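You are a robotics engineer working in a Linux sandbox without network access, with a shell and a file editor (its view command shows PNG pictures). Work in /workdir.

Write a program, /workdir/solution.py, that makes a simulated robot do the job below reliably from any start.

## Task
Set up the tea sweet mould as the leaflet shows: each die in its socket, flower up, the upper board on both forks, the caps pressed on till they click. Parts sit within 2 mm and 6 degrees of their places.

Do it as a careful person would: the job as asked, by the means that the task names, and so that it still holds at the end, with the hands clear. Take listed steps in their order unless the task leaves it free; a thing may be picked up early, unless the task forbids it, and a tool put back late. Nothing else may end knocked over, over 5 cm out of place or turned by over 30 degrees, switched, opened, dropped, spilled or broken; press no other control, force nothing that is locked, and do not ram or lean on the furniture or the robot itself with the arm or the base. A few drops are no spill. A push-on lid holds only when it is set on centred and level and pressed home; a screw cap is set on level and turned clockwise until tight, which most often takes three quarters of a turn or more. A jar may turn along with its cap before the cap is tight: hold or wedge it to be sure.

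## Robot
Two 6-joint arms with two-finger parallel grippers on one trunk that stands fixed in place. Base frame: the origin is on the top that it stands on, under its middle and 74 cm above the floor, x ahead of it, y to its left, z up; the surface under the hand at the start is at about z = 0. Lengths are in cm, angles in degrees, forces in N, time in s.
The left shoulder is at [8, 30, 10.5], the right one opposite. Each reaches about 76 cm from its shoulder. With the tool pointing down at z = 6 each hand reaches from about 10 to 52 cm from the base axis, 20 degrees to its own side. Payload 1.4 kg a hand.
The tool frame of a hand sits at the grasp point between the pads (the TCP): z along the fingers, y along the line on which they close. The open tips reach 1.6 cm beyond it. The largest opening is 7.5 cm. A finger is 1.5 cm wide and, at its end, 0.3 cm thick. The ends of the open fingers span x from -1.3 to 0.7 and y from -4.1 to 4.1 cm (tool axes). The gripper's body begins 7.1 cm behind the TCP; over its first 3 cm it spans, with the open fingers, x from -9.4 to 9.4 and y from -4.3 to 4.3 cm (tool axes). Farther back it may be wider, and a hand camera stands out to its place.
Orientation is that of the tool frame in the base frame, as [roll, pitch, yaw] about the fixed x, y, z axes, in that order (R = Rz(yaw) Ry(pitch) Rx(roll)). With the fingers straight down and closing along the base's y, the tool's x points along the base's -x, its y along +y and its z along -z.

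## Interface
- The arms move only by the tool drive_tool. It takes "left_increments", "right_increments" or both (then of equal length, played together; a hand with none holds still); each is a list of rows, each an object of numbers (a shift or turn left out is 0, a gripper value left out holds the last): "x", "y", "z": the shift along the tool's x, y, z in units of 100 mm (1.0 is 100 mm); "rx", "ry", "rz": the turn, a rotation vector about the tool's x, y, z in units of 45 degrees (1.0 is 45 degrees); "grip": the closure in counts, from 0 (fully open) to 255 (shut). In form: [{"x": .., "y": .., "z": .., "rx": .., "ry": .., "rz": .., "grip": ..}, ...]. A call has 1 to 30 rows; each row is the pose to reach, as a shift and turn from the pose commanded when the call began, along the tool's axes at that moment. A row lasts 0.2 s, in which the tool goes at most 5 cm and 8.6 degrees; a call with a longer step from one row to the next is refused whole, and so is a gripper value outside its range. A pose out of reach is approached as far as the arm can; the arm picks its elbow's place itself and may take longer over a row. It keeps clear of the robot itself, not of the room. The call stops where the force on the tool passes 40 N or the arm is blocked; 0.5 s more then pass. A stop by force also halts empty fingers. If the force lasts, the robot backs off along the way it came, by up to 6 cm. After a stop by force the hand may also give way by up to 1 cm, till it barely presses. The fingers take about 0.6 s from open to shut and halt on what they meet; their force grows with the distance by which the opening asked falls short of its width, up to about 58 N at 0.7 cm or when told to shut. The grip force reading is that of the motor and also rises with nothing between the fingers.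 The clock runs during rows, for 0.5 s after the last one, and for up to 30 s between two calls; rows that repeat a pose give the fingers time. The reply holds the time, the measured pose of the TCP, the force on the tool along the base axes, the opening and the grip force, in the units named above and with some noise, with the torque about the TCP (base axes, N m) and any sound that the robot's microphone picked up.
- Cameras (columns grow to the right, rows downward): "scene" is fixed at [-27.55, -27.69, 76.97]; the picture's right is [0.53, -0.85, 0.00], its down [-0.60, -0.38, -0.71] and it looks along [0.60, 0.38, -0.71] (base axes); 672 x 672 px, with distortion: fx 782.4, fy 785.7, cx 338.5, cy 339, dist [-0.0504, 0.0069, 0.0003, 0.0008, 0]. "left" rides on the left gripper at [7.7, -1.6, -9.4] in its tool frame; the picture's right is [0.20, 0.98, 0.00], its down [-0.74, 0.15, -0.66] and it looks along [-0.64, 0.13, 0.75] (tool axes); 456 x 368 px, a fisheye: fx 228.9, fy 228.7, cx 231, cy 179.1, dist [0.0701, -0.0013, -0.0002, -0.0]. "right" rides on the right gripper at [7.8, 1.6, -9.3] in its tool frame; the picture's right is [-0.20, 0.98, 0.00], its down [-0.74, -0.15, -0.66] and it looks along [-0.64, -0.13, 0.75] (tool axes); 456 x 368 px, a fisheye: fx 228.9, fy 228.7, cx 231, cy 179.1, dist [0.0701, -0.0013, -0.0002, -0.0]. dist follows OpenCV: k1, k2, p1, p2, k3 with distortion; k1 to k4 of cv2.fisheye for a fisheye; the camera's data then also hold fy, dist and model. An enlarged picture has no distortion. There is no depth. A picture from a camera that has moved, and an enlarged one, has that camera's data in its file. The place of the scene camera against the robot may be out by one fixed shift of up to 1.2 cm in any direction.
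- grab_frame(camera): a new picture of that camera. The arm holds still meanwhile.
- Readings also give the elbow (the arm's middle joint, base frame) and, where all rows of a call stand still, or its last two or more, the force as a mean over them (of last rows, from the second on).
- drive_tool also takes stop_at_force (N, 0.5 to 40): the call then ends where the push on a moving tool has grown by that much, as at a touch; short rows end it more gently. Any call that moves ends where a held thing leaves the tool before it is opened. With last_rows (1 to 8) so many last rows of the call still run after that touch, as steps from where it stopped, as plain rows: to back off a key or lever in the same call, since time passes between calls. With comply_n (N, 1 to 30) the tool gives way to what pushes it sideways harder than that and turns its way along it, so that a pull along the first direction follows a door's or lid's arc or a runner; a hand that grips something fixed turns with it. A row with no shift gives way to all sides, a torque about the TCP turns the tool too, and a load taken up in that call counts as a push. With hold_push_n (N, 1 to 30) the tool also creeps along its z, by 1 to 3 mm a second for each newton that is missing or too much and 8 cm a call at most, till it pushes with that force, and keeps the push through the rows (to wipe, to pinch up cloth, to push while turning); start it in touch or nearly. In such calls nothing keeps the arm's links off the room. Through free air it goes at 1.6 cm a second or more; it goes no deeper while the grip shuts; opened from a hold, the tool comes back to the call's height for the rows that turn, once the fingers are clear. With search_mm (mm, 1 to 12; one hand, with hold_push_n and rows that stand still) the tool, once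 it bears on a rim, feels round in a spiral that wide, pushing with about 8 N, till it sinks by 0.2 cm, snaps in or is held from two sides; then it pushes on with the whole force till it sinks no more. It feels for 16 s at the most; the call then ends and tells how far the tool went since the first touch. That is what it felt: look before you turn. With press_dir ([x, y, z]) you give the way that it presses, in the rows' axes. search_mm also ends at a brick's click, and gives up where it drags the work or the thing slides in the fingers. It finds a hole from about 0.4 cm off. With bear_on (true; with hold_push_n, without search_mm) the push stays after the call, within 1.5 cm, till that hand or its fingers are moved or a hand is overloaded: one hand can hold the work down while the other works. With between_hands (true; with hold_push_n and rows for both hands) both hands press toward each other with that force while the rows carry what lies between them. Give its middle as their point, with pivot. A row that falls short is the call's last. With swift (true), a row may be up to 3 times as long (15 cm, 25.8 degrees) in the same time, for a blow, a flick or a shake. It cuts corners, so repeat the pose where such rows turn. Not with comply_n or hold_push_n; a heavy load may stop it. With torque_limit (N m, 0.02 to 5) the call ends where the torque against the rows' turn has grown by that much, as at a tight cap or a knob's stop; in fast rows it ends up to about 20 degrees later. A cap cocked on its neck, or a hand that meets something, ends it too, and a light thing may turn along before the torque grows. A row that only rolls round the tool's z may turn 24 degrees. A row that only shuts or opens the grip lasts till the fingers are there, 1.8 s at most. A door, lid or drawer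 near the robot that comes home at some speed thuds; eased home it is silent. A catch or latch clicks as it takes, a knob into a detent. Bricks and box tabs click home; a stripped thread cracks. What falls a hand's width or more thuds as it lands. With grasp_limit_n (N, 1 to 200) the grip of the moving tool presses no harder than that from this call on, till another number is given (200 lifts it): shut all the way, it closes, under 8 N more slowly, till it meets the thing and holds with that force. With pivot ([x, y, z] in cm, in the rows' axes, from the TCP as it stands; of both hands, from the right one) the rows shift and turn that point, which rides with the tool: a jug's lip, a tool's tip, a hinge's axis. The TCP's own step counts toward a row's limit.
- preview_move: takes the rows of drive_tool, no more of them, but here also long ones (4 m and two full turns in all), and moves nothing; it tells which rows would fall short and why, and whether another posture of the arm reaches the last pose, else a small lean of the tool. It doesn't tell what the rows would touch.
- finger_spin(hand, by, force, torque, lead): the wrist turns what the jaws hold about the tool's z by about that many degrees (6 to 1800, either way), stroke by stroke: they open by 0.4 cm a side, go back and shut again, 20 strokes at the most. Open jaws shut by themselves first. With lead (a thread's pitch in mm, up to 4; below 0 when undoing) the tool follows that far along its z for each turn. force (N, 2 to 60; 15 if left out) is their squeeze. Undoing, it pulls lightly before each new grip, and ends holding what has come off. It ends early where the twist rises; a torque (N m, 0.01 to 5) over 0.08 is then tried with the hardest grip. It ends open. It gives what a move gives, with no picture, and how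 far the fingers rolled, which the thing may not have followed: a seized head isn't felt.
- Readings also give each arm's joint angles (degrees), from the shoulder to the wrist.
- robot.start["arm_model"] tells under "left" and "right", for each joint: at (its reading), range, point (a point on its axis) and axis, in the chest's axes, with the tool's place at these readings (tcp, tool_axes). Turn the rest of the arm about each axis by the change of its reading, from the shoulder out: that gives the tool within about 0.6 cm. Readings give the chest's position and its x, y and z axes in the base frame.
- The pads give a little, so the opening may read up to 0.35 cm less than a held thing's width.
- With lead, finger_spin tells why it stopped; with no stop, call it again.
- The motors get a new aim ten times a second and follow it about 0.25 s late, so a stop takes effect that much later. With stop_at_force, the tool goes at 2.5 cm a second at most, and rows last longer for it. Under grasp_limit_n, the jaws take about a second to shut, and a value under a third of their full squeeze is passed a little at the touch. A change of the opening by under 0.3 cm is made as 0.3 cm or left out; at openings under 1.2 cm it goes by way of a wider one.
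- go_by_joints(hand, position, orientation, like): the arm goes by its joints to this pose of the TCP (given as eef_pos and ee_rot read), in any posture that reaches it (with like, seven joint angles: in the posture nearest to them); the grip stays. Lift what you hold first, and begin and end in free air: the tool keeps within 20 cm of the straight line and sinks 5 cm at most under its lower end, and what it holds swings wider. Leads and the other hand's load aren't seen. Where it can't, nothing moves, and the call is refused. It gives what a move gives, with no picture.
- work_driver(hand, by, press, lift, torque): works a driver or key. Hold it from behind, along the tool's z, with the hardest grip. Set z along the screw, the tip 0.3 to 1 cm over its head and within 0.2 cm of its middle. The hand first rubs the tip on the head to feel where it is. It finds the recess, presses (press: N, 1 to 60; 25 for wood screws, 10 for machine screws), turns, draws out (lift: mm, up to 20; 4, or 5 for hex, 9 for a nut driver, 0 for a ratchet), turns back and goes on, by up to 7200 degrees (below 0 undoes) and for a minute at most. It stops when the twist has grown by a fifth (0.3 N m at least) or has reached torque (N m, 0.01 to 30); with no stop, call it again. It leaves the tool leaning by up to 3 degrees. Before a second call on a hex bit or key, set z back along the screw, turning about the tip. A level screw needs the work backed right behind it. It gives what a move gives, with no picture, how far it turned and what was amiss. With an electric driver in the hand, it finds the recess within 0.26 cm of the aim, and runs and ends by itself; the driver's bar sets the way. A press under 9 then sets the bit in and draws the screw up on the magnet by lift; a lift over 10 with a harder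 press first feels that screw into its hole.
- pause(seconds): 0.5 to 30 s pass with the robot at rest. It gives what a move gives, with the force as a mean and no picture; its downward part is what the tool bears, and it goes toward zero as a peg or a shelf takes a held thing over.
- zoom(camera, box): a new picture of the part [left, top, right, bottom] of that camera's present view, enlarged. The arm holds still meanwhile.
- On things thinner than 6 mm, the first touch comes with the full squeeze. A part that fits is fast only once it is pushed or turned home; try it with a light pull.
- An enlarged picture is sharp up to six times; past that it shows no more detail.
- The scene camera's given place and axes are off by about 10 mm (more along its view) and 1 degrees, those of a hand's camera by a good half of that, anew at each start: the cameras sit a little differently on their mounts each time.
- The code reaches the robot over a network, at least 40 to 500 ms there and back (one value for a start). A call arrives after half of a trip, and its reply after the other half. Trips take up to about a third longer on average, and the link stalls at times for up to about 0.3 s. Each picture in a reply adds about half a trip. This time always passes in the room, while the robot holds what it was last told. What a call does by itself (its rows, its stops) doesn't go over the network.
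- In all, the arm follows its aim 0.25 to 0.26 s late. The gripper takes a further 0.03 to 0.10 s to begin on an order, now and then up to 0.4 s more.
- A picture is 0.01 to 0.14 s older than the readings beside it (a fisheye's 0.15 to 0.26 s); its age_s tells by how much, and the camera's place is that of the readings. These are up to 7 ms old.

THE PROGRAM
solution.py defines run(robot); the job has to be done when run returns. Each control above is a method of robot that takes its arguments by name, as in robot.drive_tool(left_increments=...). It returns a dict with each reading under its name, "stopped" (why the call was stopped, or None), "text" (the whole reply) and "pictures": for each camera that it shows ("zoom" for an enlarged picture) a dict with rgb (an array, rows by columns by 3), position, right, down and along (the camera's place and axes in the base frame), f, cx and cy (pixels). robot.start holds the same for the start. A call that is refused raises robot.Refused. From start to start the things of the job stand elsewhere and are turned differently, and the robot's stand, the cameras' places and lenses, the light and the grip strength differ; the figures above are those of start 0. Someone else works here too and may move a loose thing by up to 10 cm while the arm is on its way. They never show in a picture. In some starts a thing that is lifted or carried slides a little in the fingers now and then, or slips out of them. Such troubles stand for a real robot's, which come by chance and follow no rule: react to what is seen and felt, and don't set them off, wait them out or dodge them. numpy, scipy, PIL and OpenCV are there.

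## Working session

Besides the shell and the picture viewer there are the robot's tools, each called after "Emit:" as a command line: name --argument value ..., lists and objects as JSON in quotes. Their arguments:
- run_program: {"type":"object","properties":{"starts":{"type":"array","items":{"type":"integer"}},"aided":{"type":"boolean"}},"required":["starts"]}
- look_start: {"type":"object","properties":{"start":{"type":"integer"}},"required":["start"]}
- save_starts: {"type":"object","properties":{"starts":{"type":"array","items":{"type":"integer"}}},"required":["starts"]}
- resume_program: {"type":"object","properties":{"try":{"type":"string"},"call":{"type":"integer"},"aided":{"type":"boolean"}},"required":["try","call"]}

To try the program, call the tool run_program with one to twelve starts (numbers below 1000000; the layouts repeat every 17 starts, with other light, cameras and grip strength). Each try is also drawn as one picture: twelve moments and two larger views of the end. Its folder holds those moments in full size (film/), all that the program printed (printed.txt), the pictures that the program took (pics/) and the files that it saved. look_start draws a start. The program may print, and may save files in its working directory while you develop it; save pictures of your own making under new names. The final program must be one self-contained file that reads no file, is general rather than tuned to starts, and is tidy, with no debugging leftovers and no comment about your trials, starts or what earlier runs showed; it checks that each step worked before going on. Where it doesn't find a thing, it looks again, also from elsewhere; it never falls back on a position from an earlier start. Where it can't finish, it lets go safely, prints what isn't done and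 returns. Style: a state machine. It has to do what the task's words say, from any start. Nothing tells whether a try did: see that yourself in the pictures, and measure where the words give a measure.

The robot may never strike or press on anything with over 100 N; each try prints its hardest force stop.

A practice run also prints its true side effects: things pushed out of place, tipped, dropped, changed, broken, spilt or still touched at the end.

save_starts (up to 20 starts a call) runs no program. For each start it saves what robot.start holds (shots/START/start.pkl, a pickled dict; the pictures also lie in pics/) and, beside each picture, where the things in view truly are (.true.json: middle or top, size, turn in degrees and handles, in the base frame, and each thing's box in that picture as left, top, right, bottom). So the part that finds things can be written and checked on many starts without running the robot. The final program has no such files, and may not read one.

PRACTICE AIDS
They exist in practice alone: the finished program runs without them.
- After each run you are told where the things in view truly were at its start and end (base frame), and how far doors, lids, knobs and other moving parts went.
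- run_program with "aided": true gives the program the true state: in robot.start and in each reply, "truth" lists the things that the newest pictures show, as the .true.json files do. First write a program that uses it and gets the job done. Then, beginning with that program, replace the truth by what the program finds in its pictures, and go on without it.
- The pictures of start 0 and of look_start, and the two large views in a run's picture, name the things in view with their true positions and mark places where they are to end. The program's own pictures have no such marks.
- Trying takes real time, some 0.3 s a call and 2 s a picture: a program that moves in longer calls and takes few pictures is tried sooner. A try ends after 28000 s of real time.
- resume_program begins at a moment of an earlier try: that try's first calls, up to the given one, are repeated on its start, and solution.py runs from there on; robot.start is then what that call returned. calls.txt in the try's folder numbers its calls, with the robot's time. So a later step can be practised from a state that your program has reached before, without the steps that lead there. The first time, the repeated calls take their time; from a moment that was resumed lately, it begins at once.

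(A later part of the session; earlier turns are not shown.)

```bash
cd /workdir && cat parts/i_job.py
```

```text
# ---------------------------------------------------------------- the job

MOST_SETBACKS = 14


class Job:
    """The state machine. Each state is a method that does one step, checks it and returns the next state."""

    def __init__(self, robot):
        self.world = World(robot)
        self.belief, self.lower = self.world.belief, self.world.lower
        self.arms = {hand: Arm(self.world, hand) for hand in HANDS}
        self.move = None
        self.setbacks = 0
        self.after_setback = self.prepare
        self.checked_step = STEPS['fork']  # the mould is inspected before any step of the leaflet after this one

    def run(self):
        state = self.prepare
        while state:
            note('STATE', state.__name__)  # dev
            try:
                state = state()
            except (Setback, self.world.robot.Refused, np.linalg.LinAlgError) as trouble:
                note('SETBACK', trouble)  # dev
                self.setbacks += 1
                if self.setbacks == MOST_SETBACKS:
                    print(f'Giving up: {trouble}.')
                state = {3: self.abandon, 4: None}.get(self.setbacks - MOST_SETBACKS, self.recover)
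        for seat in self.open_seats():
            print(f'Not done: the {seat.name} is not in its place.')

    # states

    def prepare(self):
        """Swings the arms out of the way and finds where their cameras sit."""
        for hand, arm in self.arms.items():
            raised = arm.q - np.array([0, 14, 0, 0, 0, 0]) * DEG
            aside = parked(hand) - np.array([10 * SIDE[hand] * (self.setbacks % 5), 0, 0, 0, 0, 0]) * DEG
            arm.follow([arm.q, raised, np.r_[arm.q[0], aside[1:]], aside], 3.8)
            arm.anchor()
            arm.grip(4.0)
            if not self.world.see_fingers(hand):
                raise Setback(f'the {hand} fingers don\'t show')
            arm.grip(OPEN)
        self.after_setback = self.survey
        return self.survey

    def survey(self):
        """Finds all things, and lets both hands see the lower board from far and near."""
        self.find([self.world.leaflet, self.lower])
        board = apply(self.world.pose(self.lower), self.lower.shape.skin)
        for hand in HANDS:
            for distance, slope in ((38, 50), (24, 70)):
                self.look_from(hand, board, distance, slope, self.lower)
                self.world.scan(self.world.grab(hand))
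        self.find(self.world.things)
        self.after_setback = self.choose
        return self.choose

    def inspect(self):
        """Looks at both halves of the mould, to see whether it and all that is on it still sit in their places."""
        world = self.world
        self.find(world.things)
        covered = DIES if world.upper.seat else ()
        for end in (-1, 1):
            points = apply(world.pose(self.lower), np.linspace((end * 2, 0, 10), (end * 19, 0, 10), 6))
            view = world.grab(self.look_at(points, 22, 60))
            view.enlarged = world.enlarge(view, apply(inv(self.belief.pose(view.frame)), points - 6 * UP))
            if not world.track(self.lower, view):
                self.lose(self.lower)
                raise Setback('the lower board has moved')
            for thing in world.things:
                if self.on_mould(thing) and thing.kind not in covered and end * self.on_board(thing)[0, 3] > -1:
                    self.judge(thing, world.track(thing, view, closely=thing is not world.upper))
        self.checked_step = max(self.step(), STEPS['fork'])
        return self.choose

    def choose(self):
        """Picks the next move: first for what lies loose on the mould, then the easiest of the leaflet's step."""
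        world, step = self.world, self.step()
        self.move = None
        if step > self.checked_step:
            return self.inspect
        if not self.open_seats() or any(thing.clicked for thing in world.things) and step < STEPS['cap']:
            return self.finish
        self.find(world.things)
        wanted = [thing for thing in world.loose() if STEPS.get(thing.kind) == step]
        strays = [thing for thing in world.things if self.on_mould(thing)
                  and (not thing.seat or thing is world.upper and step < STEPS['upper'])]

        def plan(thing, regrasp=False):
            seats = [seat for seat in SEATS if seat.kind == thing.kind and seat in self.open_seats() + [thing.seat]]
            return plan_move(world, thing, seats, thing in wanted, regrasp)

        for things in (strays, wanted):
            for move in sorted(map(plan, things), key=lambda move: move.cost):
                move = move if move.cost < REGRASP_COST + 4 else plan(move.thing, regrasp=True)
                note('PLAN', move.thing.name, move.hand, move.cost, getattr(move.target, 'name', 'table'), 180 - tilt_of(self.world.pose(move.thing) @ move.grasp) / DEG)  # dev
                if np.isfinite(move.cost):
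                    self.move = move
                    return self.approach
                move.thing.impasses += 1
        self.lose(wanted[0])
        raise Setback(f'the {wanted[0].name} can\'t be reached')

    def approach(self):
        """Brings the open fingers over the thing, looks whether all is still as planned, and comes down."""
        world, arm, thing = self.world, self.arm, self.move.thing
        planned = world.pose(thing)
        self.make_way(arm.hand)
        arm.grip(self.move.width + PICK_SPARE)
        arm.travel(self.belief.joints(arm.hand, self.over_thing(HOVER)))
        view = world.grab(arm.hand)
        thing.known = bool(world.track(thing, view, closely=True))
        world.puzzles = []
        world.scan(view, planned[:3, 3])
        if not thing.known or world.travelled(thing, planned) > 2:
            world.puzzles.append(planned[:3, 3])
            raise Setback(f'the {thing.name} is not where it was')
        arm.glide(self.over_thing(HOVER - 1))
        if not world.track(thing, world.grab(arm.hand), closely=True):
            self.lose(thing)
            raise Setback(f'the {thing.name} is not where it was')
        tools = self.over_thing(0)[None]
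        if np.isinf(Space(world, arm.hand, thing).effort(tools, np.array([world.gap[arm.hand]]), [], True)[0]):
            raise Setback(f'there is no room to grip the {thing.name}')
        thing.may_have_fallen = True
        arm.glide(tools[0])
        return self.take

    def take(self):
        """Grips the thing, lifts it and sees how it sits in the fingers."""
        world, arm, thing, width = self.world, self.arm, self.move.thing, self.move.width
        if world.track(thing, world.grab(arm.hand)) is False:
            self.lose(thing)
            raise Setback(f'the {thing.name} is not between the fingers')
        for _ in range(3):
            note('grasp error', tw(inv(self.over_thing(0)) @ arm.tool))  # dev
            if norm(self.over_thing(0)[:3, 3] - arm.tool[:3, 3]) < 0.12:
                break
            arm.glide(self.over_thing(0))
        arm.grip(width + 0.6, width, width - 0.6, 0)
        note('gap', world.gap[arm.hand], width)  # dev
        if abs(world.gap[arm.hand] - width) > 0.6:
            self.lose(thing)
            raise Setback(f'the fingers missed the {thing.name}')
        thing.seat = None
        self.belief.attach(thing.name, arm.hand, spread(0.2, 3, pose(thing.shape.middle)))
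        arm.lift(HOVER)
        if not world.track(thing, world.grab(arm.hand), closely=True):
            raise Setback(f'the {thing.name} doesn\'t show in the fingers')
        note('in hand', tw(self.belief.pose(thing.name, arm.hand) @ self.move.grasp))  # dev
        return self.carry if isinstance(self.move.target, Seat) else self.set_down

    def carry(self):
        """Takes the thing over its seat."""
        arm, thing, seat = self.arm, self.move.thing, self.move.target
        T = self.world.pose(self.lower) @ seat.place
        lifts = seat.way[::-1] @ T[:3, :3].T
        goal = self.easiest(T @ thing.shape.symmetries, lifts)
        arm.travel(self.belief.joints(arm.hand, pose(lifts[-1]) @ goal @ self.belief.pose(arm.hand, thing.name)), 2.8)
        self.watch()
        return self.insert

    def insert(self):
        """Lines the thing up by sight and lowers it. Where it catches, a light circling push helps it in."""
        arm, thing, seat = self.arm, self.move.thing, self.move.target
        arm.heard = ''
        first = 1
        for _ in range(4):
            if all(self.align(offset) for offset in seat.way[first:]):
                arm.glide(self.tool_for(-0.25 * UP), 0.4)
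                self.watch()
                note('INSERTED', seat.name, tw(seat.misplacement(self.on_board(thing))))  # dev
                if self.height() > 0.25:
                    arm.push(self.world.pose(thing)[:3, 3], np.tile(ring(polygon(8, 2.0), -5), (2, 1)))
                    self.watch()
                    note('WIGGLED', seat.name, tw(seat.misplacement(self.on_board(thing))))  # dev
                if self.height() < 0.3:
                    return self.press if thing.kind == 'cap' else self.release
            first = max(1, np.count_nonzero(seat.way[:, 2] > self.height() + 0.2) - 1)
            arm.lift(max(seat.way[first, 2] - self.height(), 0.5))
        raise Setback(f'the {seat.name} doesn\'t go in')

    def press(self):
        """Presses the cap straight down, harder and harder, until it clicks."""
        arm, thing = self.arm, self.move.thing
        swell = np.array([0.6, 0.7, 0.8, 0.9, 1, 1, 1, 0.8, 0.6])
        for force in (14, 20, 26, 31, 35):
            arm.push(self.world.pose(thing)[:3, 3], np.outer(force * swell, -UP))
            note('PRESSED', force, arm.heard)  # dev
            if 'snap' in arm.heard or 'click' in arm.heard:
                thing.clicked = True
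                return self.release
        raise Setback(f'the {self.move.target.name} doesn\'t click')

    def release(self):
        """Lets go, and sees whether the thing stays in its place."""
        thing, seat = self.move.thing, self.move.target
        self.let_go(self.lower.name)
        self.judge(thing, self.watch())
        if thing.seat is not seat:
            raise Setback(f'the {seat.name} is not in its place')
        return self.choose

    def set_down(self):
        """Puts the thing on the table and finds it there anew."""
        world, arm, thing = self.world, self.arm, self.move.thing
        goal = self.easiest(self.move.target @ thing.shape.symmetries, [HOVER * UP])
        for height in (HOVER, 0.5, -0.15):
            tool = shift(z=height) @ goal @ self.belief.pose(arm.hand, thing.name)
            if height == HOVER:
                arm.travel(self.belief.joints(arm.hand, tool), 2.8)
                world.track(thing, world.grab(arm.hand), closely=True)
            else:
                arm.glide(tool, 0.7)
        self.let_go(None)
        self.lose(thing)
        world.scan(world.grab(arm.hand), goal[:3, 3])
        return self.choose if self.setbacks < MOST_SETBACKS else self.finish

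    def recover(self):
        """Frees the hand after a setback. What it still holds goes back on the table."""
        if self.move:
            world, arm, thing = self.world, self.arm, self.move.thing
            thing.failures.append((arm.hand, arm.q))
            world.read(world.robot.pause(seconds=1.5))
            held = world.holder(thing)
            if held or arm.adrift or self.on_mould(thing):
                self.checked_step = 0
            if held and world.gap[arm.hand] < SHUT:
                self.lose(thing)
            elif held and not (thing.clicked or 'snap' in arm.heard):
                arm.heard = ''
                self.rise()
                spots = np.reshape(table_spots(world, thing), (-1, 1, 4, 4))
                self.move.target = self.easiest((spots @ thing.shape.symmetries).reshape(-1, 4, 4), [HOVER * UP])
                return self.set_down
            elif held:
                thing.clicked = thing.kind == 'cap'
                self.let_go(self.lower.name)
            arm.grip(world.gap[arm.hand] + 0.6)
            move, self.move = self.move, None
            self.rise(self.arms[move.hand])
            arm.grip(OPEN)
        return self.after_setback if self.setbacks < MOST_SETBACKS else self.finish

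    def abandon(self):
        """The last resort: lowers what the hand still holds until it rests on something, and lets go."""
        if self.move and self.world.holder(self.move.thing):
            arm, before = self.arm, math.inf
            while before - arm.tool[2, 3] > 0.4:
                before = arm.tool[2, 3]
                arm.glide(shift(z=-0.8) @ arm.tool)
            self.let_go(None)
        return self.finish

    def finish(self):
        """Takes both hands clear."""
        self.make_way(None)

    # what the states share

    @property
    def arm(self):
        return self.arms[self.move.hand]

    def open_seats(self):
        return [seat for seat in SEATS if all(thing.seat is not seat for thing in self.world.things)]

    def step(self):
        return min((STEPS[seat.kind] for seat in self.open_seats()), default=math.inf)

    def on_board(self, thing):
        return self.belief.pose(thing.name, self.lower.name)

    def on_mould(self, thing):
        if not thing.known or thing.kind not in STEPS:
            return False
        points = apply(self.on_board(thing), thing.shape.skin)
        return ((abs(points[:, :2]) < self.lower.shape.outline.max(0) - 0.3).all(1) & (points[:, 2] > BOARD_TOP)).any()

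    def judge(self, thing, seen):
        """Notes in which seat, if any, a thing sits that has just been looked for."""
        if seen is False and not thing.clicked:
            self.lose(thing)
            return
        T = self.on_board(thing)
        seat = min((seat for seat in SEATS if seat.kind == thing.kind), key=lambda seat: seat.misfit(T))
        note('JUDGED', seat.name, seen, seat.misfit(T), tw(seat.misplacement(T)))  # dev
        sits = thing.clicked if thing.kind == 'cap' else seat.misfit(T) < (1.4 if thing.seat else 1)
        thing.seat = seat if sits else None
        if sits:
            along = 0.25 if thing.kind == 'fork' else 0.05
            play = np.array([along, 0.05, 0.01, 0.001, 0.001, 0.06 / thing.shape.radius])
            off = seat.misplacement(T)
            turned = inv(seat.place @ off) @ T
            self.belief.set(thing.name, seat.place @ from_twist(np.clip(twist(off), -play, play)) @ turned,
                            spread(play[:3], play[3:] / DEG), self.lower.name)

    def lose(self, thing):
        """Forgets where a thing is. The search for it begins where it was."""
        self.world.puzzles = [self.world.pose(thing)[:3, 3]]
        thing.known, thing.seat = False, None

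    def make_way(self, hand):
        """Parks the arms other than this one."""
        for other in HANDS:
            if other != hand:
                self.arms[other].travel(parked(other))

    def rise(self, arm=None):
        arm = arm or self.arm
        for _ in range(2):
            if Space(self.world, arm.hand).clearance(arm.q[None])[0] < 1.5 or arm.tool[2, 3] < 7:
                arm.lift(3)

    def look_from(self, hand, points, distance, slope, thing=None):
        self.make_way(hand)
        space = Space(self.world, hand)
        blockers = self.world.blockers(None, thing, [OTHER[hand]])
        for q in space.viewpoints(points, blockers, distance, slope * DEG)[:3]:
            path = space.route(q)
            if path is not None:
                self.arms[hand].cross(path)
                return True
        return False

    def look_at(self, points, distance, slope):
        """Brings the nearer hand's camera to the points, else the other's, and tells which."""
        for hand in HANDS[::1 if points[:, 1].mean() > 0 else -1]:
            if self.look_from(hand, points, distance, slope):
                break
        return hand

    def find(self, things):
        """Looks until these things are known: where something odd showed, from afar, and where no look has reached."""
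        world = self.world
        spots, unseen = world.puzzles[:2] + [None], world.table_grid()
        for _ in range(30):
            world.puzzles = []
            if all(thing.known for thing in things):
                return
            if not len(unseen):
                unseen = world.table_grid()
                for thing in things:
                    thing.may_have_fallen |= not thing.known
            company = (norm(unseen[:, None] - unseen) < NEAR).sum(1)
            spot = spots.pop(0) if spots else unseen[np.argmax(company / norm(unseen - (30, 0, 30)) ** 2)]
            if spot is None:
                self.make_way(None)
                view = world.grab('scene')
            else:
                view = world.grab(self.look_at(np.r_[spot[:2], 2][None], 28, world.random.uniform(50, 75)))
                unseen = unseen[norm(unseen - spot) > 9]
            world.scan(view)
            unseen = world.unseen(view, unseen)
            if spot is None:
                spots = world.puzzles[:4] + spots
        raise Setback('not everything is to be found')

    def over_thing(self, height):
        """The tool's pose at this height over the planned grasp."""
        tool = self.world.pose(self.move.thing) @ self.move.grasp
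        return pose(height * unit(UP - tool[:3, 1] * tool[2, 1])) @ tool

    def easiest(self, poses, lifts):
        """Of these poses of the held thing, the one that the hand reaches best."""
        hand, thing = self.move.hand, self.move.thing
        gaps = np.full(len(poses), self.move.width + 0.5)
        effort = Space(self.world, hand, thing).effort(poses @ self.belief.pose(hand, thing.name), gaps, lifts, True)
        if not np.isfinite(effort).any():
            raise Setback(f'the {thing.name} sits badly in the fingers')
        return poses[effort.argmin()]

    def let_go(self, support):
        """Opens the fingers a little and takes the hand up."""
        arm, thing = self.arm, self.move.thing
        gap = self.world.gap[arm.hand]
        self.belief.attach(thing.name, support, spread(0.1, 3 / thing.shape.radius))
        arm.grip(gap + 0.2, gap + RELEASE_SPARE, gap + RELEASE_SPARE)
        arm.heard = ''
        arm.lift(3, 0.8)

    def watch(self):
        """Looks at the mould and at the thing in work, and tells whether that shows."""
        world, thing, view = self.world, self.move.thing, self.world.grab(self.arm.hand)
        middle = apply(self.belief.pose(thing.name, view.frame), thing.shape.middle)
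        view.enlarged = world.enlarge(view, middle + 4.2 * np.r_[np.eye(3), -np.eye(3)])
        if world.track(self.lower, view) is False:
            raise Setback('the lower board is not where it was')
        self.belief.loosen(thing.name, spread(0.02, 1 / thing.shape.radius))
        return world.track(thing, view)

    def height(self):
        """Of the thing in work over its seat."""
        return self.move.target.misplacement(self.on_board(self.move.thing))[2, 3]

    def tool_for(self, offset):
        """The tool's pose that holds the thing at this shift from its seat."""
        seat = self.move.target
        place = self.world.pose(self.lower) @ seat.place
        return place @ pose(offset) @ inv(place @ seat.misplacement(self.on_board(self.move.thing))) @ self.arm.tool

    def align(self, offset):
        """Brings the thing to this shift from its seat, by sight. Gives False if it catches on the mould."""
        def error():
            return norm((self.move.target.foot_shifts(self.on_board(self.move.thing)) - offset) * (1, 1, 0.3)).max()

        board = self.world.pose(self.lower)
        for look in range(4):
            for nudge in range(4):
                self.arm.glide(self.tool_for(offset), 0.7)
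                note('  nudge', error(), tw(inv(pose(offset)) @ self.move.target.misplacement(self.on_board(self.move.thing))))  # dev
                if error() < 0.08:
                    break
                if nudge and self.height() > offset[2] + 0.5:
                    return False
            self.watch()
            note('align', error(), tw(inv(pose(offset)) @ self.move.target.misplacement(self.on_board(self.move.thing))))  # dev
            if self.world.travelled(self.lower, board) > 1:
                return False
            if error() < 0.1 + 0.02 * look:
                break
        return True


def run(robot):
    Job(robot).run()
```

```bash
cd /workdir && cat parts/a_kin.py parts/c_vision.py
```

```text
"""Assembles the tea sweet mould: five dies, two forks, the upper board and two caps.

Lengths are in cm and angles in radians. A pose is a 4 x 4 matrix.
"""
import functools
import math

import cv2
import numpy as np
from scipy.sparse.csgraph import dijkstra
from scipy.spatial import ConvexHull
from scipy.spatial.transform import Rotation

DEG = math.pi / 180


# ---------------------------------------------------------------- poses

def pose(position=(0, 0, 0), rotation=None):
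    T = np.eye(4)
    T[:3, 3] = position
    if rotation is not None:
        T[:3, :3] = rotation
    return T


def shift(x=0.0, y=0.0, z=0.0):
    return pose((x, y, z))


def turn(axis, angle):
    """A turn about the x, y or z axis."""
    i, j = {'x': (1, 2), 'y': (2, 0), 'z': (0, 1)}[axis]
    T = np.zeros(np.shape(angle) + (4, 4)) + np.eye(4)
    T[..., i, i] = T[..., j, j] = np.cos(angle)
    T[..., j, i] = np.sin(angle)
    T[..., i, j] = -T[..., j, i]
    return T


def flat_pose(x, y, yaw, z=0.0):
    return shift(x, y, z) @ turn('z', yaw)


def inv(T):
    return np.linalg.inv(T)


def apply(T, points):
    """The points as moved by a pose, or by each of a stack of poses."""
    origin = T[:3, 3] if T.ndim == 2 else T[:, None, :3, 3]
    return np.asarray(points, float) @ T[..., :3, :3].swapaxes(-1, -2) + origin


def rotvec(R):
    return Rotation.from_matrix(R[..., :3, :3]).as_rotvec()


def rotmat(vector):
    return cv2.Rodrigues(np.asarray(vector, float))[0]


def twist(T):
    """The shift and rotation vector of a pose."""
    return np.r_[T[:3, 3], rotvec(T)]


def from_twist(x):
    return pose(x[:3], rotmat(x[3:]))


def adjoint(T):
    """Takes a small twist from a frame's own axes to those of its parent."""
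    R = T[:3, :3]
    return np.block([[R, np.cross(T[:3, 3], R.T).T], [np.zeros((3, 3)), R]])


def spread(shifts, degrees, frame=np.eye(4)):
    """The covariance of a twist with these standard deviations along and about the frame's axes."""
    root = adjoint(frame) * np.r_[np.ones(3) * shifts, np.ones(3) * degrees * DEG]
    return root @ root.T


def blend(A, B, share):
    """The pose that lies this share of the way from A to B."""
    return A @ from_twist(twist(inv(A) @ B) * share)


def yaw_of(T):
    return math.atan2(T[1, 0] - T[0, 1], T[0, 0] + T[1, 1])


def levelled(T):
    return flat_pose(T[0, 3], T[1, 3], yaw_of(T))


def tilt_of(T):
    return math.acos(np.clip(T[2, 2], -1, 1))


def wrap(angle, period=2 * math.pi):
    return (angle + period / 2) % period - period / 2


def norm(vectors):
    return np.linalg.norm(vectors, axis=-1)


def unit(vectors):
    return np.asarray(vectors, float) / np.maximum(norm(vectors), 1e-12)[..., None]


def ramp(values, low, high):
    return np.clip((values - low) / (high - low), 0, 1)


# ---------------------------------------------------------------- kinematics

HANDS = ('left', 'right')
SIDE = {'left': 1, 'right': -1}
OTHER = {'left': 'right', 'right': 'left'}
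SHOULDER = (2.0, 10.5)
UPPER_ARM = 26.4
FOREARM = (-6.0, 24.5)
WRIST = 7.4
WRIST_TO_TCP = np.array([4.39, 0.0, 16.63])


def arm_base(hand):
    return np.array([6.0, 30.0 * SIDE[hand], 0.0])


def joint_limits(hand):
    swing = (-173, 148) if hand == 'left' else (-148, 173)
    return np.array([swing, (-88, 118), (2, 175), (-88, 88), (-88, 88), (-118, 118)]).T * DEG


def parked(hand):
    return np.array([60 * SIDE[hand], -22, 98, 80, 0, 0]) * DEG


def link_poses(hand, q):
    """Poses of the shoulder, elbow, forearm's end, wrist and tool at joint angles q."""
    q = np.asarray(q).T
    shoulder = pose(arm_base(hand)) @ turn('z', q[0]) @ shift(SHOULDER[0], 0, SHOULDER[1]) @ turn('y', q[1])
    elbow = shoulder @ shift(z=UPPER_ARM) @ turn('y', q[2])
    end = elbow @ shift(FOREARM[0], 0, FOREARM[1]) @ turn('y', q[3])
    wrist = end @ shift(z=WRIST) @ turn('x', q[4])
    return shoulder, elbow, end, wrist, wrist @ turn('z', q[5]) @ pose(WRIST_TO_TCP)


def tool_pose(hand, q):
    return link_poses(hand, q)[-1]


def joint_twists(hand, q):
    """The twist in the base frame that each joint makes, as columns."""
    shoulder, elbow, end, wrist, _ = link_poses(hand, q)
    frames = pose(arm_base(hand)), shoulder, elbow, end, wrist, wrist
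    return np.array([adjoint(T)[:, axis] for T, axis in zip(frames, (5, 4, 4, 4, 3, 5))]).T


def solve_joints(hand, T):
    """Joint angles (elbow up, limits not checked) for tool poses; not a number beyond the arm's length."""
    x, y, z = np.moveaxis(T[..., :3, 3] - T[..., :3, :3] @ WRIST_TO_TCP - arm_base(hand), -1, 0)
    swing = np.arctan2(y, x)
    R = turn('z', -swing) @ T
    pitch = np.arctan2(R[..., 0, 2], R[..., 2, 2]) % (2 * math.pi)
    out = np.hypot(x, y) - WRIST * np.sin(pitch) - SHOULDER[0]
    up = z - WRIST * np.cos(pitch) - SHOULDER[1]
    forearm = math.hypot(*FOREARM)
    cosine = (out * out + up * up - UPPER_ARM ** 2 - forearm ** 2) / (2 * UPPER_ARM * forearm)
    bend = np.arccos(np.where(abs(cosine) < 1, cosine, np.nan))
    lean = np.arctan2(out, up) - np.arctan2(forearm * np.sin(bend), UPPER_ARM + forearm * cosine)
    elbow = bend - math.atan2(*FOREARM)
    return np.stack([swing, lean, elbow, pitch - lean - elbow,
                     -np.arcsin(np.clip(R[..., 1, 2], -1, 1)), np.arctan2(R[..., 1, 0], R[..., 1, 1])], -1)
# ---------------------------------------------------------------- pictures

def sample(image, pixels):
    pixels = pixels.astype(np.float32)
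    return cv2.remap(image, pixels[..., 0], pixels[..., 1], cv2.INTER_LINEAR, borderMode=cv2.BORDER_REPLICATE)


def paper_map(grey, light):
    """How much each pixel looks like printed paper: grey, near fine dark print, and as light as the ground of that."""
    ground = cv2.morphologyEx(light, cv2.MORPH_CLOSE, np.ones((7, 7)))
    ink = (ground - light > 0.35) & (ground > -0.1) & (cv2.blur(grey, (15, 15)) > 0.6)
    ink &= cv2.blur(ink.astype(np.float32), (71, 71)) > 0.025
    if not ink.any():
        return 0 * grey
    near = [cv2.dilate(ink.astype(np.uint8), np.ones((size, size))) for size in (15, 221)]
    return grey * near[1] * ramp(light - np.percentile(light[near[0] > 0], 75), -0.4, -0.05).astype(np.float32)


class Picture:
    """A picture with its lens, and maps of the parts' colours, judged against the table's."""

    def __init__(self, data, table_colour=None):
        self.pose = pose(data['position'], Rotation.from_matrix(
            np.array([data['right'], data['down'], data['along']]).T).as_matrix())
        self.focal = np.array([data['f'], data.get('fy', data['f'])])
        self.centre = np.array([data['cx'], data['cy']])
        self.fisheye = data.get('model') == 'fisheye'
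        self.distortion = data.get('dist', (0, 0))
        self.size = np.array(data['rgb'].shape[1::-1])
        self.rgb = cv2.GaussianBlur(data['rgb'].astype(np.float32), (0, 0), 0.8)
        logs = np.log(self.rgb + 6)
        tint = logs[..., :2] - logs[..., 1:]
        if table_colour is None:
            likely = (abs(tint[..., 0] - 0.27) < 0.18) & (tint[..., 1] < tint[..., 0] - 0.06) & (logs[..., 1] > 4)
            table_colour = np.median(np.dstack([tint, logs[..., 1]])[likely], 0) if likely.sum() > 500 \
                else np.array([0.23, 0.07, 4.8])
        self.table_colour = table_colour
        red, yellow = (tint - table_colour[:2]).astype(np.float32).transpose(2, 0, 1)
        light = (logs[..., 1] - table_colour[2]).astype(np.float32)
        self.maps = {
            'yellow': ramp(yellow - 0.6 * np.maximum(red, 0), 0.08, 0.22) * ramp(red, 0.42, 0.25)
            * ramp(light, -1.9, -1.4),
            'wood': ramp(red + 0.3 * yellow, 0.15, 0.4) * ramp(red, 0.12, 0.25) * ramp(light, -0.1, -0.5),
            'red': ramp(red - 1.2 * yellow, 0.45, 0.8) * ramp(light + red, -1.6, -1.0),
            'white': paper_map(ramp(red, -0.06, -0.12) * ramp(yellow, 0.16, 0.08), light),
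            'black': ramp(red, 0.1, -0.05) * ramp(light, -0.5, -0.9),
            'light': logs.mean(2),
        }

    def silhouettes(self, shape, distance):
        """The map of the colour of a shape at this distance, with the patches of paint on it filled in."""
        size = 2 * int(0.45 * self.focal[0] / max(distance, 5)) + 1 if PAINT in shape.kinds else 1
        return cv2.morphologyEx(self.maps[shape.colour], cv2.MORPH_CLOSE, np.ones((size, size)))

    def pixels(self, points):
        """Where points of the camera's frame show."""
        off_axis = np.maximum(np.hypot(points[..., 0], points[..., 1]), 1e-9)
        if self.fisheye:
            r = np.arctan2(off_axis, points[..., 2])
        else:
            r = np.minimum(off_axis / np.maximum(points[..., 2], 1e-3), 20)
        r = r * (1 + self.distortion[0] * r ** 2 + self.distortion[1] * r ** 4)
        return self.centre + self.focal * points[..., :2] * (r / off_axis)[..., None]

    def rays(self, pixels):
        flat = (np.asarray(pixels, float) - self.centre) / self.focal
        r = bent = np.linalg.norm(flat, axis=-1, keepdims=True)
        for _ in range(6):
            r = bent / (1 + self.distortion[0] * r ** 2 + self.distortion[1] * r ** 4)
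        angle = r if self.fisheye else np.arctan(r)
        return np.concatenate([unit(flat) * np.sin(angle), np.cos(angle)], -1)

    def shows(self, pixels, border=3):
        inside = ((pixels > border) & (pixels < self.size - 1 - border)).all(-1)
        if self.fisheye:
            inside &= np.linalg.norm(pixels - self.centre, axis=-1) < 1.12 * self.focal[0] - border
        return inside

    def pixel_motion(self, points, pivot):
        """How the points' pixels move (N x 2 x 6) with a small shift and turn in the pivot's frame."""
        here = self.pixels(points)
        lens = np.stack([self.pixels(points + 1e-4 * axis) - here for axis in pivot[:3, :3].T], -1) / 1e-4
        return np.concatenate([lens, np.cross(apply(inv(pivot), points)[:, None], lens)], -1)


class Fit:
    """The pose of a shape in a camera's frame, found in pictures that were all taken from one place.

    The doubt is the covariance of the guess, in the shape's own frame. The lenience is the trust in an outline at
    which gloss or shade hides the shape's colour.
    """

    def __init__(self, shape, pictures, guess, doubt, blockers=(), backdrop=(), lenience=0.0):
        self.shape, self.pictures, self.guess = shape, pictures, guess
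        self.blockers, self.backdrop, self.lenience = blockers, backdrop, lenience
        self.doubt = doubt + spread(0.003, 0.01)
        self.stiffness = inv(self.doubt)
        self.offset = np.zeros(6)
        self.overlap = self.quality = self.paint = self.sharpness = self.expected = 0.0
        self.held_back, self.error = np.zeros(6), self.doubt

    @property
    def pose(self):
        return self.guess @ from_twist(self.offset)

    def miss(self, expected):
        """The twist from an expected pose to the one that the pictures give without the pull of the guess."""
        return twist(inv(expected) @ self.pose) + self.held_back

    def _edges(self):
        return self.shape.visible(self.pose, self.blockers, self.backdrop)

    def _step(self, change):
        self.offset = twist(from_twist(self.offset) @ from_twist(change))

    def search(self, tolerance, count=1200):
        """A random search for the pose at which the outline parts the shape's colour from the rest."""
        picture = self.pictures[-1]
        colour, light = picture.silhouettes(self.shape, norm(self.guess[:3, 3])), picture.maps['light']
        random = np.random.default_rng(0)
        trials = random.normal(size=(count, 6)) @ np.linalg.cholesky(self.doubt).T
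        for width in tolerance * np.array([1.5, 1.2, 0.9, 0.6, 0.4]):
            points, _, across, kinds = self._edges()
            usable = np.flatnonzero((kinds <= RIM) & picture.shows(picture.pixels(points)))
            if len(usable) < 8:
                break
            usable = random.permutation(usable)[:220]
            points, across, rim = points[usable], across[usable], kinds[usable] == RIM
            here = picture.pixels(points)
            outward = picture.pixels(points + width * across) - here
            motion = picture.pixel_motion(points, self.pose)
            trials[0] = 0
            moved = here + (trials @ motion.reshape(-1, 6).T).reshape(len(trials), -1, 2)
            score = np.maximum(sample(colour, moved - outward) - sample(colour, moved + outward), 0)
            if rim.any():
                at, out = moved[:, rim], 0.7 * outward[rim]
                score[:, rim] = ramp(sample(light, at + out) - sample(light, at - out), 0.05, 0.35) \
                    * sample(colour, at + out)
            offsets = self.offset + trials
            score = score.mean(1) - 0.004 * (offsets @ self.stiffness * offsets).sum(1)
            best = trials[np.argsort(-score)[:max(4, len(trials) // 40)]]
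            self.overlap = score.max()
            self._step(best[0])
            effect = np.einsum('ni,nij->nj', outward / (outward ** 2).sum(1, keepdims=True), motion)
            scatter = inv(8 * effect.T @ effect / len(effect) + 4 * self.stiffness)
            trials = (best - best[0])[random.integers(len(best), size=count // 2)] \
                + random.normal(size=(count // 2, 6)) @ np.linalg.cholesky(scatter).T
        return self

    def _match(self, picture, edges, reach):
        """For each edge point: its motion across the edge, and the three likeliest steps in colour near it."""
        keep = picture.shows(picture.pixels(edges[0]), 4)
        points, along, across, kinds = (part[keep] for part in edges)
        if not len(points):
            return None
        here = picture.pixels(points)
        tangent = unit(picture.pixels(points + 0.01 * along) - here)
        normal = tangent[:, ::-1] * [1, -1]
        scale = ((picture.pixels(points + 0.01 * across) - here) * normal).sum(1) / 0.01
        normal *= np.sign(scale)[:, None]
        scale = abs(scale)
        half = int(np.clip(reach * np.median(scale), 2, 30)) + 4
        steps = np.arange(-half, half + 1.0)
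        line = here[:, None] + normal[:, None] * steps[:, None]
        profile = sum(sample(picture.rgb, line + tangent[:, None] * s) for s in (-1.3, 0, 1.3)) / 3
        change = profile[:, 2:] - profile[:, :-2]
        size = np.linalg.norm(change, axis=2)
        before, peak, after = size[:, 1:-3], size[:, 2:-2], size[:, 3:-1]
        strength = ((peak >= before) & (peak > after)) * ramp(peak, 2.5, 6 + 0.12 * profile[:, 3:-3].mean(2))
        colour = sample(picture.maps[self.shape.colour], line)
        inside, outside = colour[:, :-6], colour[:, 6:]
        brighter = change[:, 2:-2].sum(2) > 0
        strength *= np.choose(kinds[:, None], [np.maximum(ramp(inside - outside, 0.05, 0.5), self.lenience),
                                               np.where(brighter, 1, 0.5) * ramp(outside + self.lenience, -0.2, 0.5),
                                               brighter * ramp(peak, 8, 25), 0.6, 0.7])
        where = steps[3:-3] + 0.5 * (after - before) / np.maximum(2 * peak - before - after, 1e-6)
        top = np.argsort(-strength * (1 - 0.3 * abs(steps[3:-3]) / half), axis=1)[:, :3]
        motion = np.einsum('ni,nij->nj', normal, picture.pixel_motion(points, self.pose))
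        return (motion, np.clip(np.take_along_axis(where, top, 1), -half, half),
                np.take_along_axis(strength, top, 1), scale, kinds, normal)

    def refine(self, reaches=(0.35, 0.18, 0.08)):
        """Pulls the shape's edges onto the edges in the pictures, and judges the outcome."""
        for reach in reaches:
            edges = self._edges()
            found = [match for match in (self._match(p, edges, reach) for p in self.pictures) if match]
            if not found:
                return self
            motion, where, strength, scale, kinds, normal = (np.concatenate(part) for part in zip(*found))
            change = np.zeros(6)
            for share in (0.7, 0.55, 0.45, 0.35, 0.3, 0.25):
                blur = np.hypot(share * reach * scale, 0.6)
                miss = where - (motion @ change)[:, None]
                trust = strength * np.exp(-0.5 * (miss / blur[:, None]) ** 2)
                weight = trust / (trust.sum(1, keepdims=True) + 0.25) / blur[:, None] ** 2 / 3
                information = motion.T @ (motion * weight.sum(1)[:, None])
                change += np.linalg.solve(information + self.stiffness,
                                          motion.T @ (weight * miss).sum(1) - self.stiffness @ (self.offset + change))
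            pull = self.stiffness @ (self.offset + change)
            self._step(change)

        hit = (strength * (abs(miss) < np.hypot(0.36 * self.shape.spacing * scale, 0.9)[:, None])).max(1) > 0.3
        sure = (kinds != DETAIL) & ((kinds != PAINT) | (scale > 14))
        length = np.clip(scale / np.percentile(scale, 70), 0.2, 1)
        every, matched = (normal.T * (length * which) @ normal for which in (sure, sure & hit))
        worst_way = np.linalg.eigvals(np.linalg.solve(every + 3 * np.eye(2), matched + np.eye(2))).real.min()
        self.quality = (worst_way + np.trace(matched) / (np.trace(every) + 5)) / 2
        self.paint = hit[kinds == PAINT].sum() / ((kinds == PAINT).sum() + 5)
        self.expected = max((match[4] != DETAIL).sum() for match in found) * self.shape.spacing
        self.sharpness = np.percentile(scale, 85)

        error = inv(information + inv(spread(3, 30)))
        self.held_back = error @ pull
        middle = edges[0].mean(0)
        size = 2.5 * norm(edges[0].std(0)) + 0.1
        depth = np.r_[middle @ self.pose[:3, :3], 0, 0, 0] * (0.02 + 0.5 / self.sharpness) / size
        self.error = 4 * error + np.outer(depth, depth) + spread(0.015, 2.5 / size, pose(apply(inv(self.pose), middle)))
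        return self


def rough_poses(shape, rest, picture, camera, rays):
    """The likeliest poses of a shape that lies in one way, with its middle on one of the rays, which fall by 1."""
    middle = apply(rest, shape.middle)
    spots = camera[:3, 3] + rays * (camera[2, 3] - middle[2]) - middle
    centre = np.median(spots, 0)
    period = 2 * math.pi / (len(shape.symmetries) if abs(rest[2, 2]) > 0.9 else 1)
    width, colour = 0.25 + shape.radius / 25, picture.silhouettes(shape, norm(centre - camera[:3, 3]))
    found = []
    for yaw in np.linspace(0, period, math.ceil(period * shape.radius / width / 2), endpoint=False):
        T = turn('z', yaw) @ rest
        points, _, across, kinds = shape.visible(inv(camera) @ pose(centre) @ T)
        outline = np.flatnonzero(kinds == BODY)
        outline = outline[::len(outline) // 70 + 1]
        if len(outline) < 8:
            return []
        moved = points[outline] + ((spots - centre) @ camera[:3, :3])[:, None]
        inner, outer = (picture.pixels(moved + step * across[outline]) for step in (-width, width))
        score = (np.maximum(sample(colour, inner) - sample(colour, outer), 0) * picture.shows(outer)).mean(1)
        found.append((score.max(), pose(spots[score.argmax()]) @ T))
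    found.sort(key=lambda pair: -pair[0])
    best = [T for score, T in found[:3] if score > 0.75 * found[0][0]] or [found[0][1]]
    return best + [pose(T[:3, 3] + T[:3, :3] @ shape.middle) @ turn('z', math.pi) @ pose(rotation=T[:3, :3])
                   @ pose(-shape.middle) for T in best[:2] if period > 6]
```

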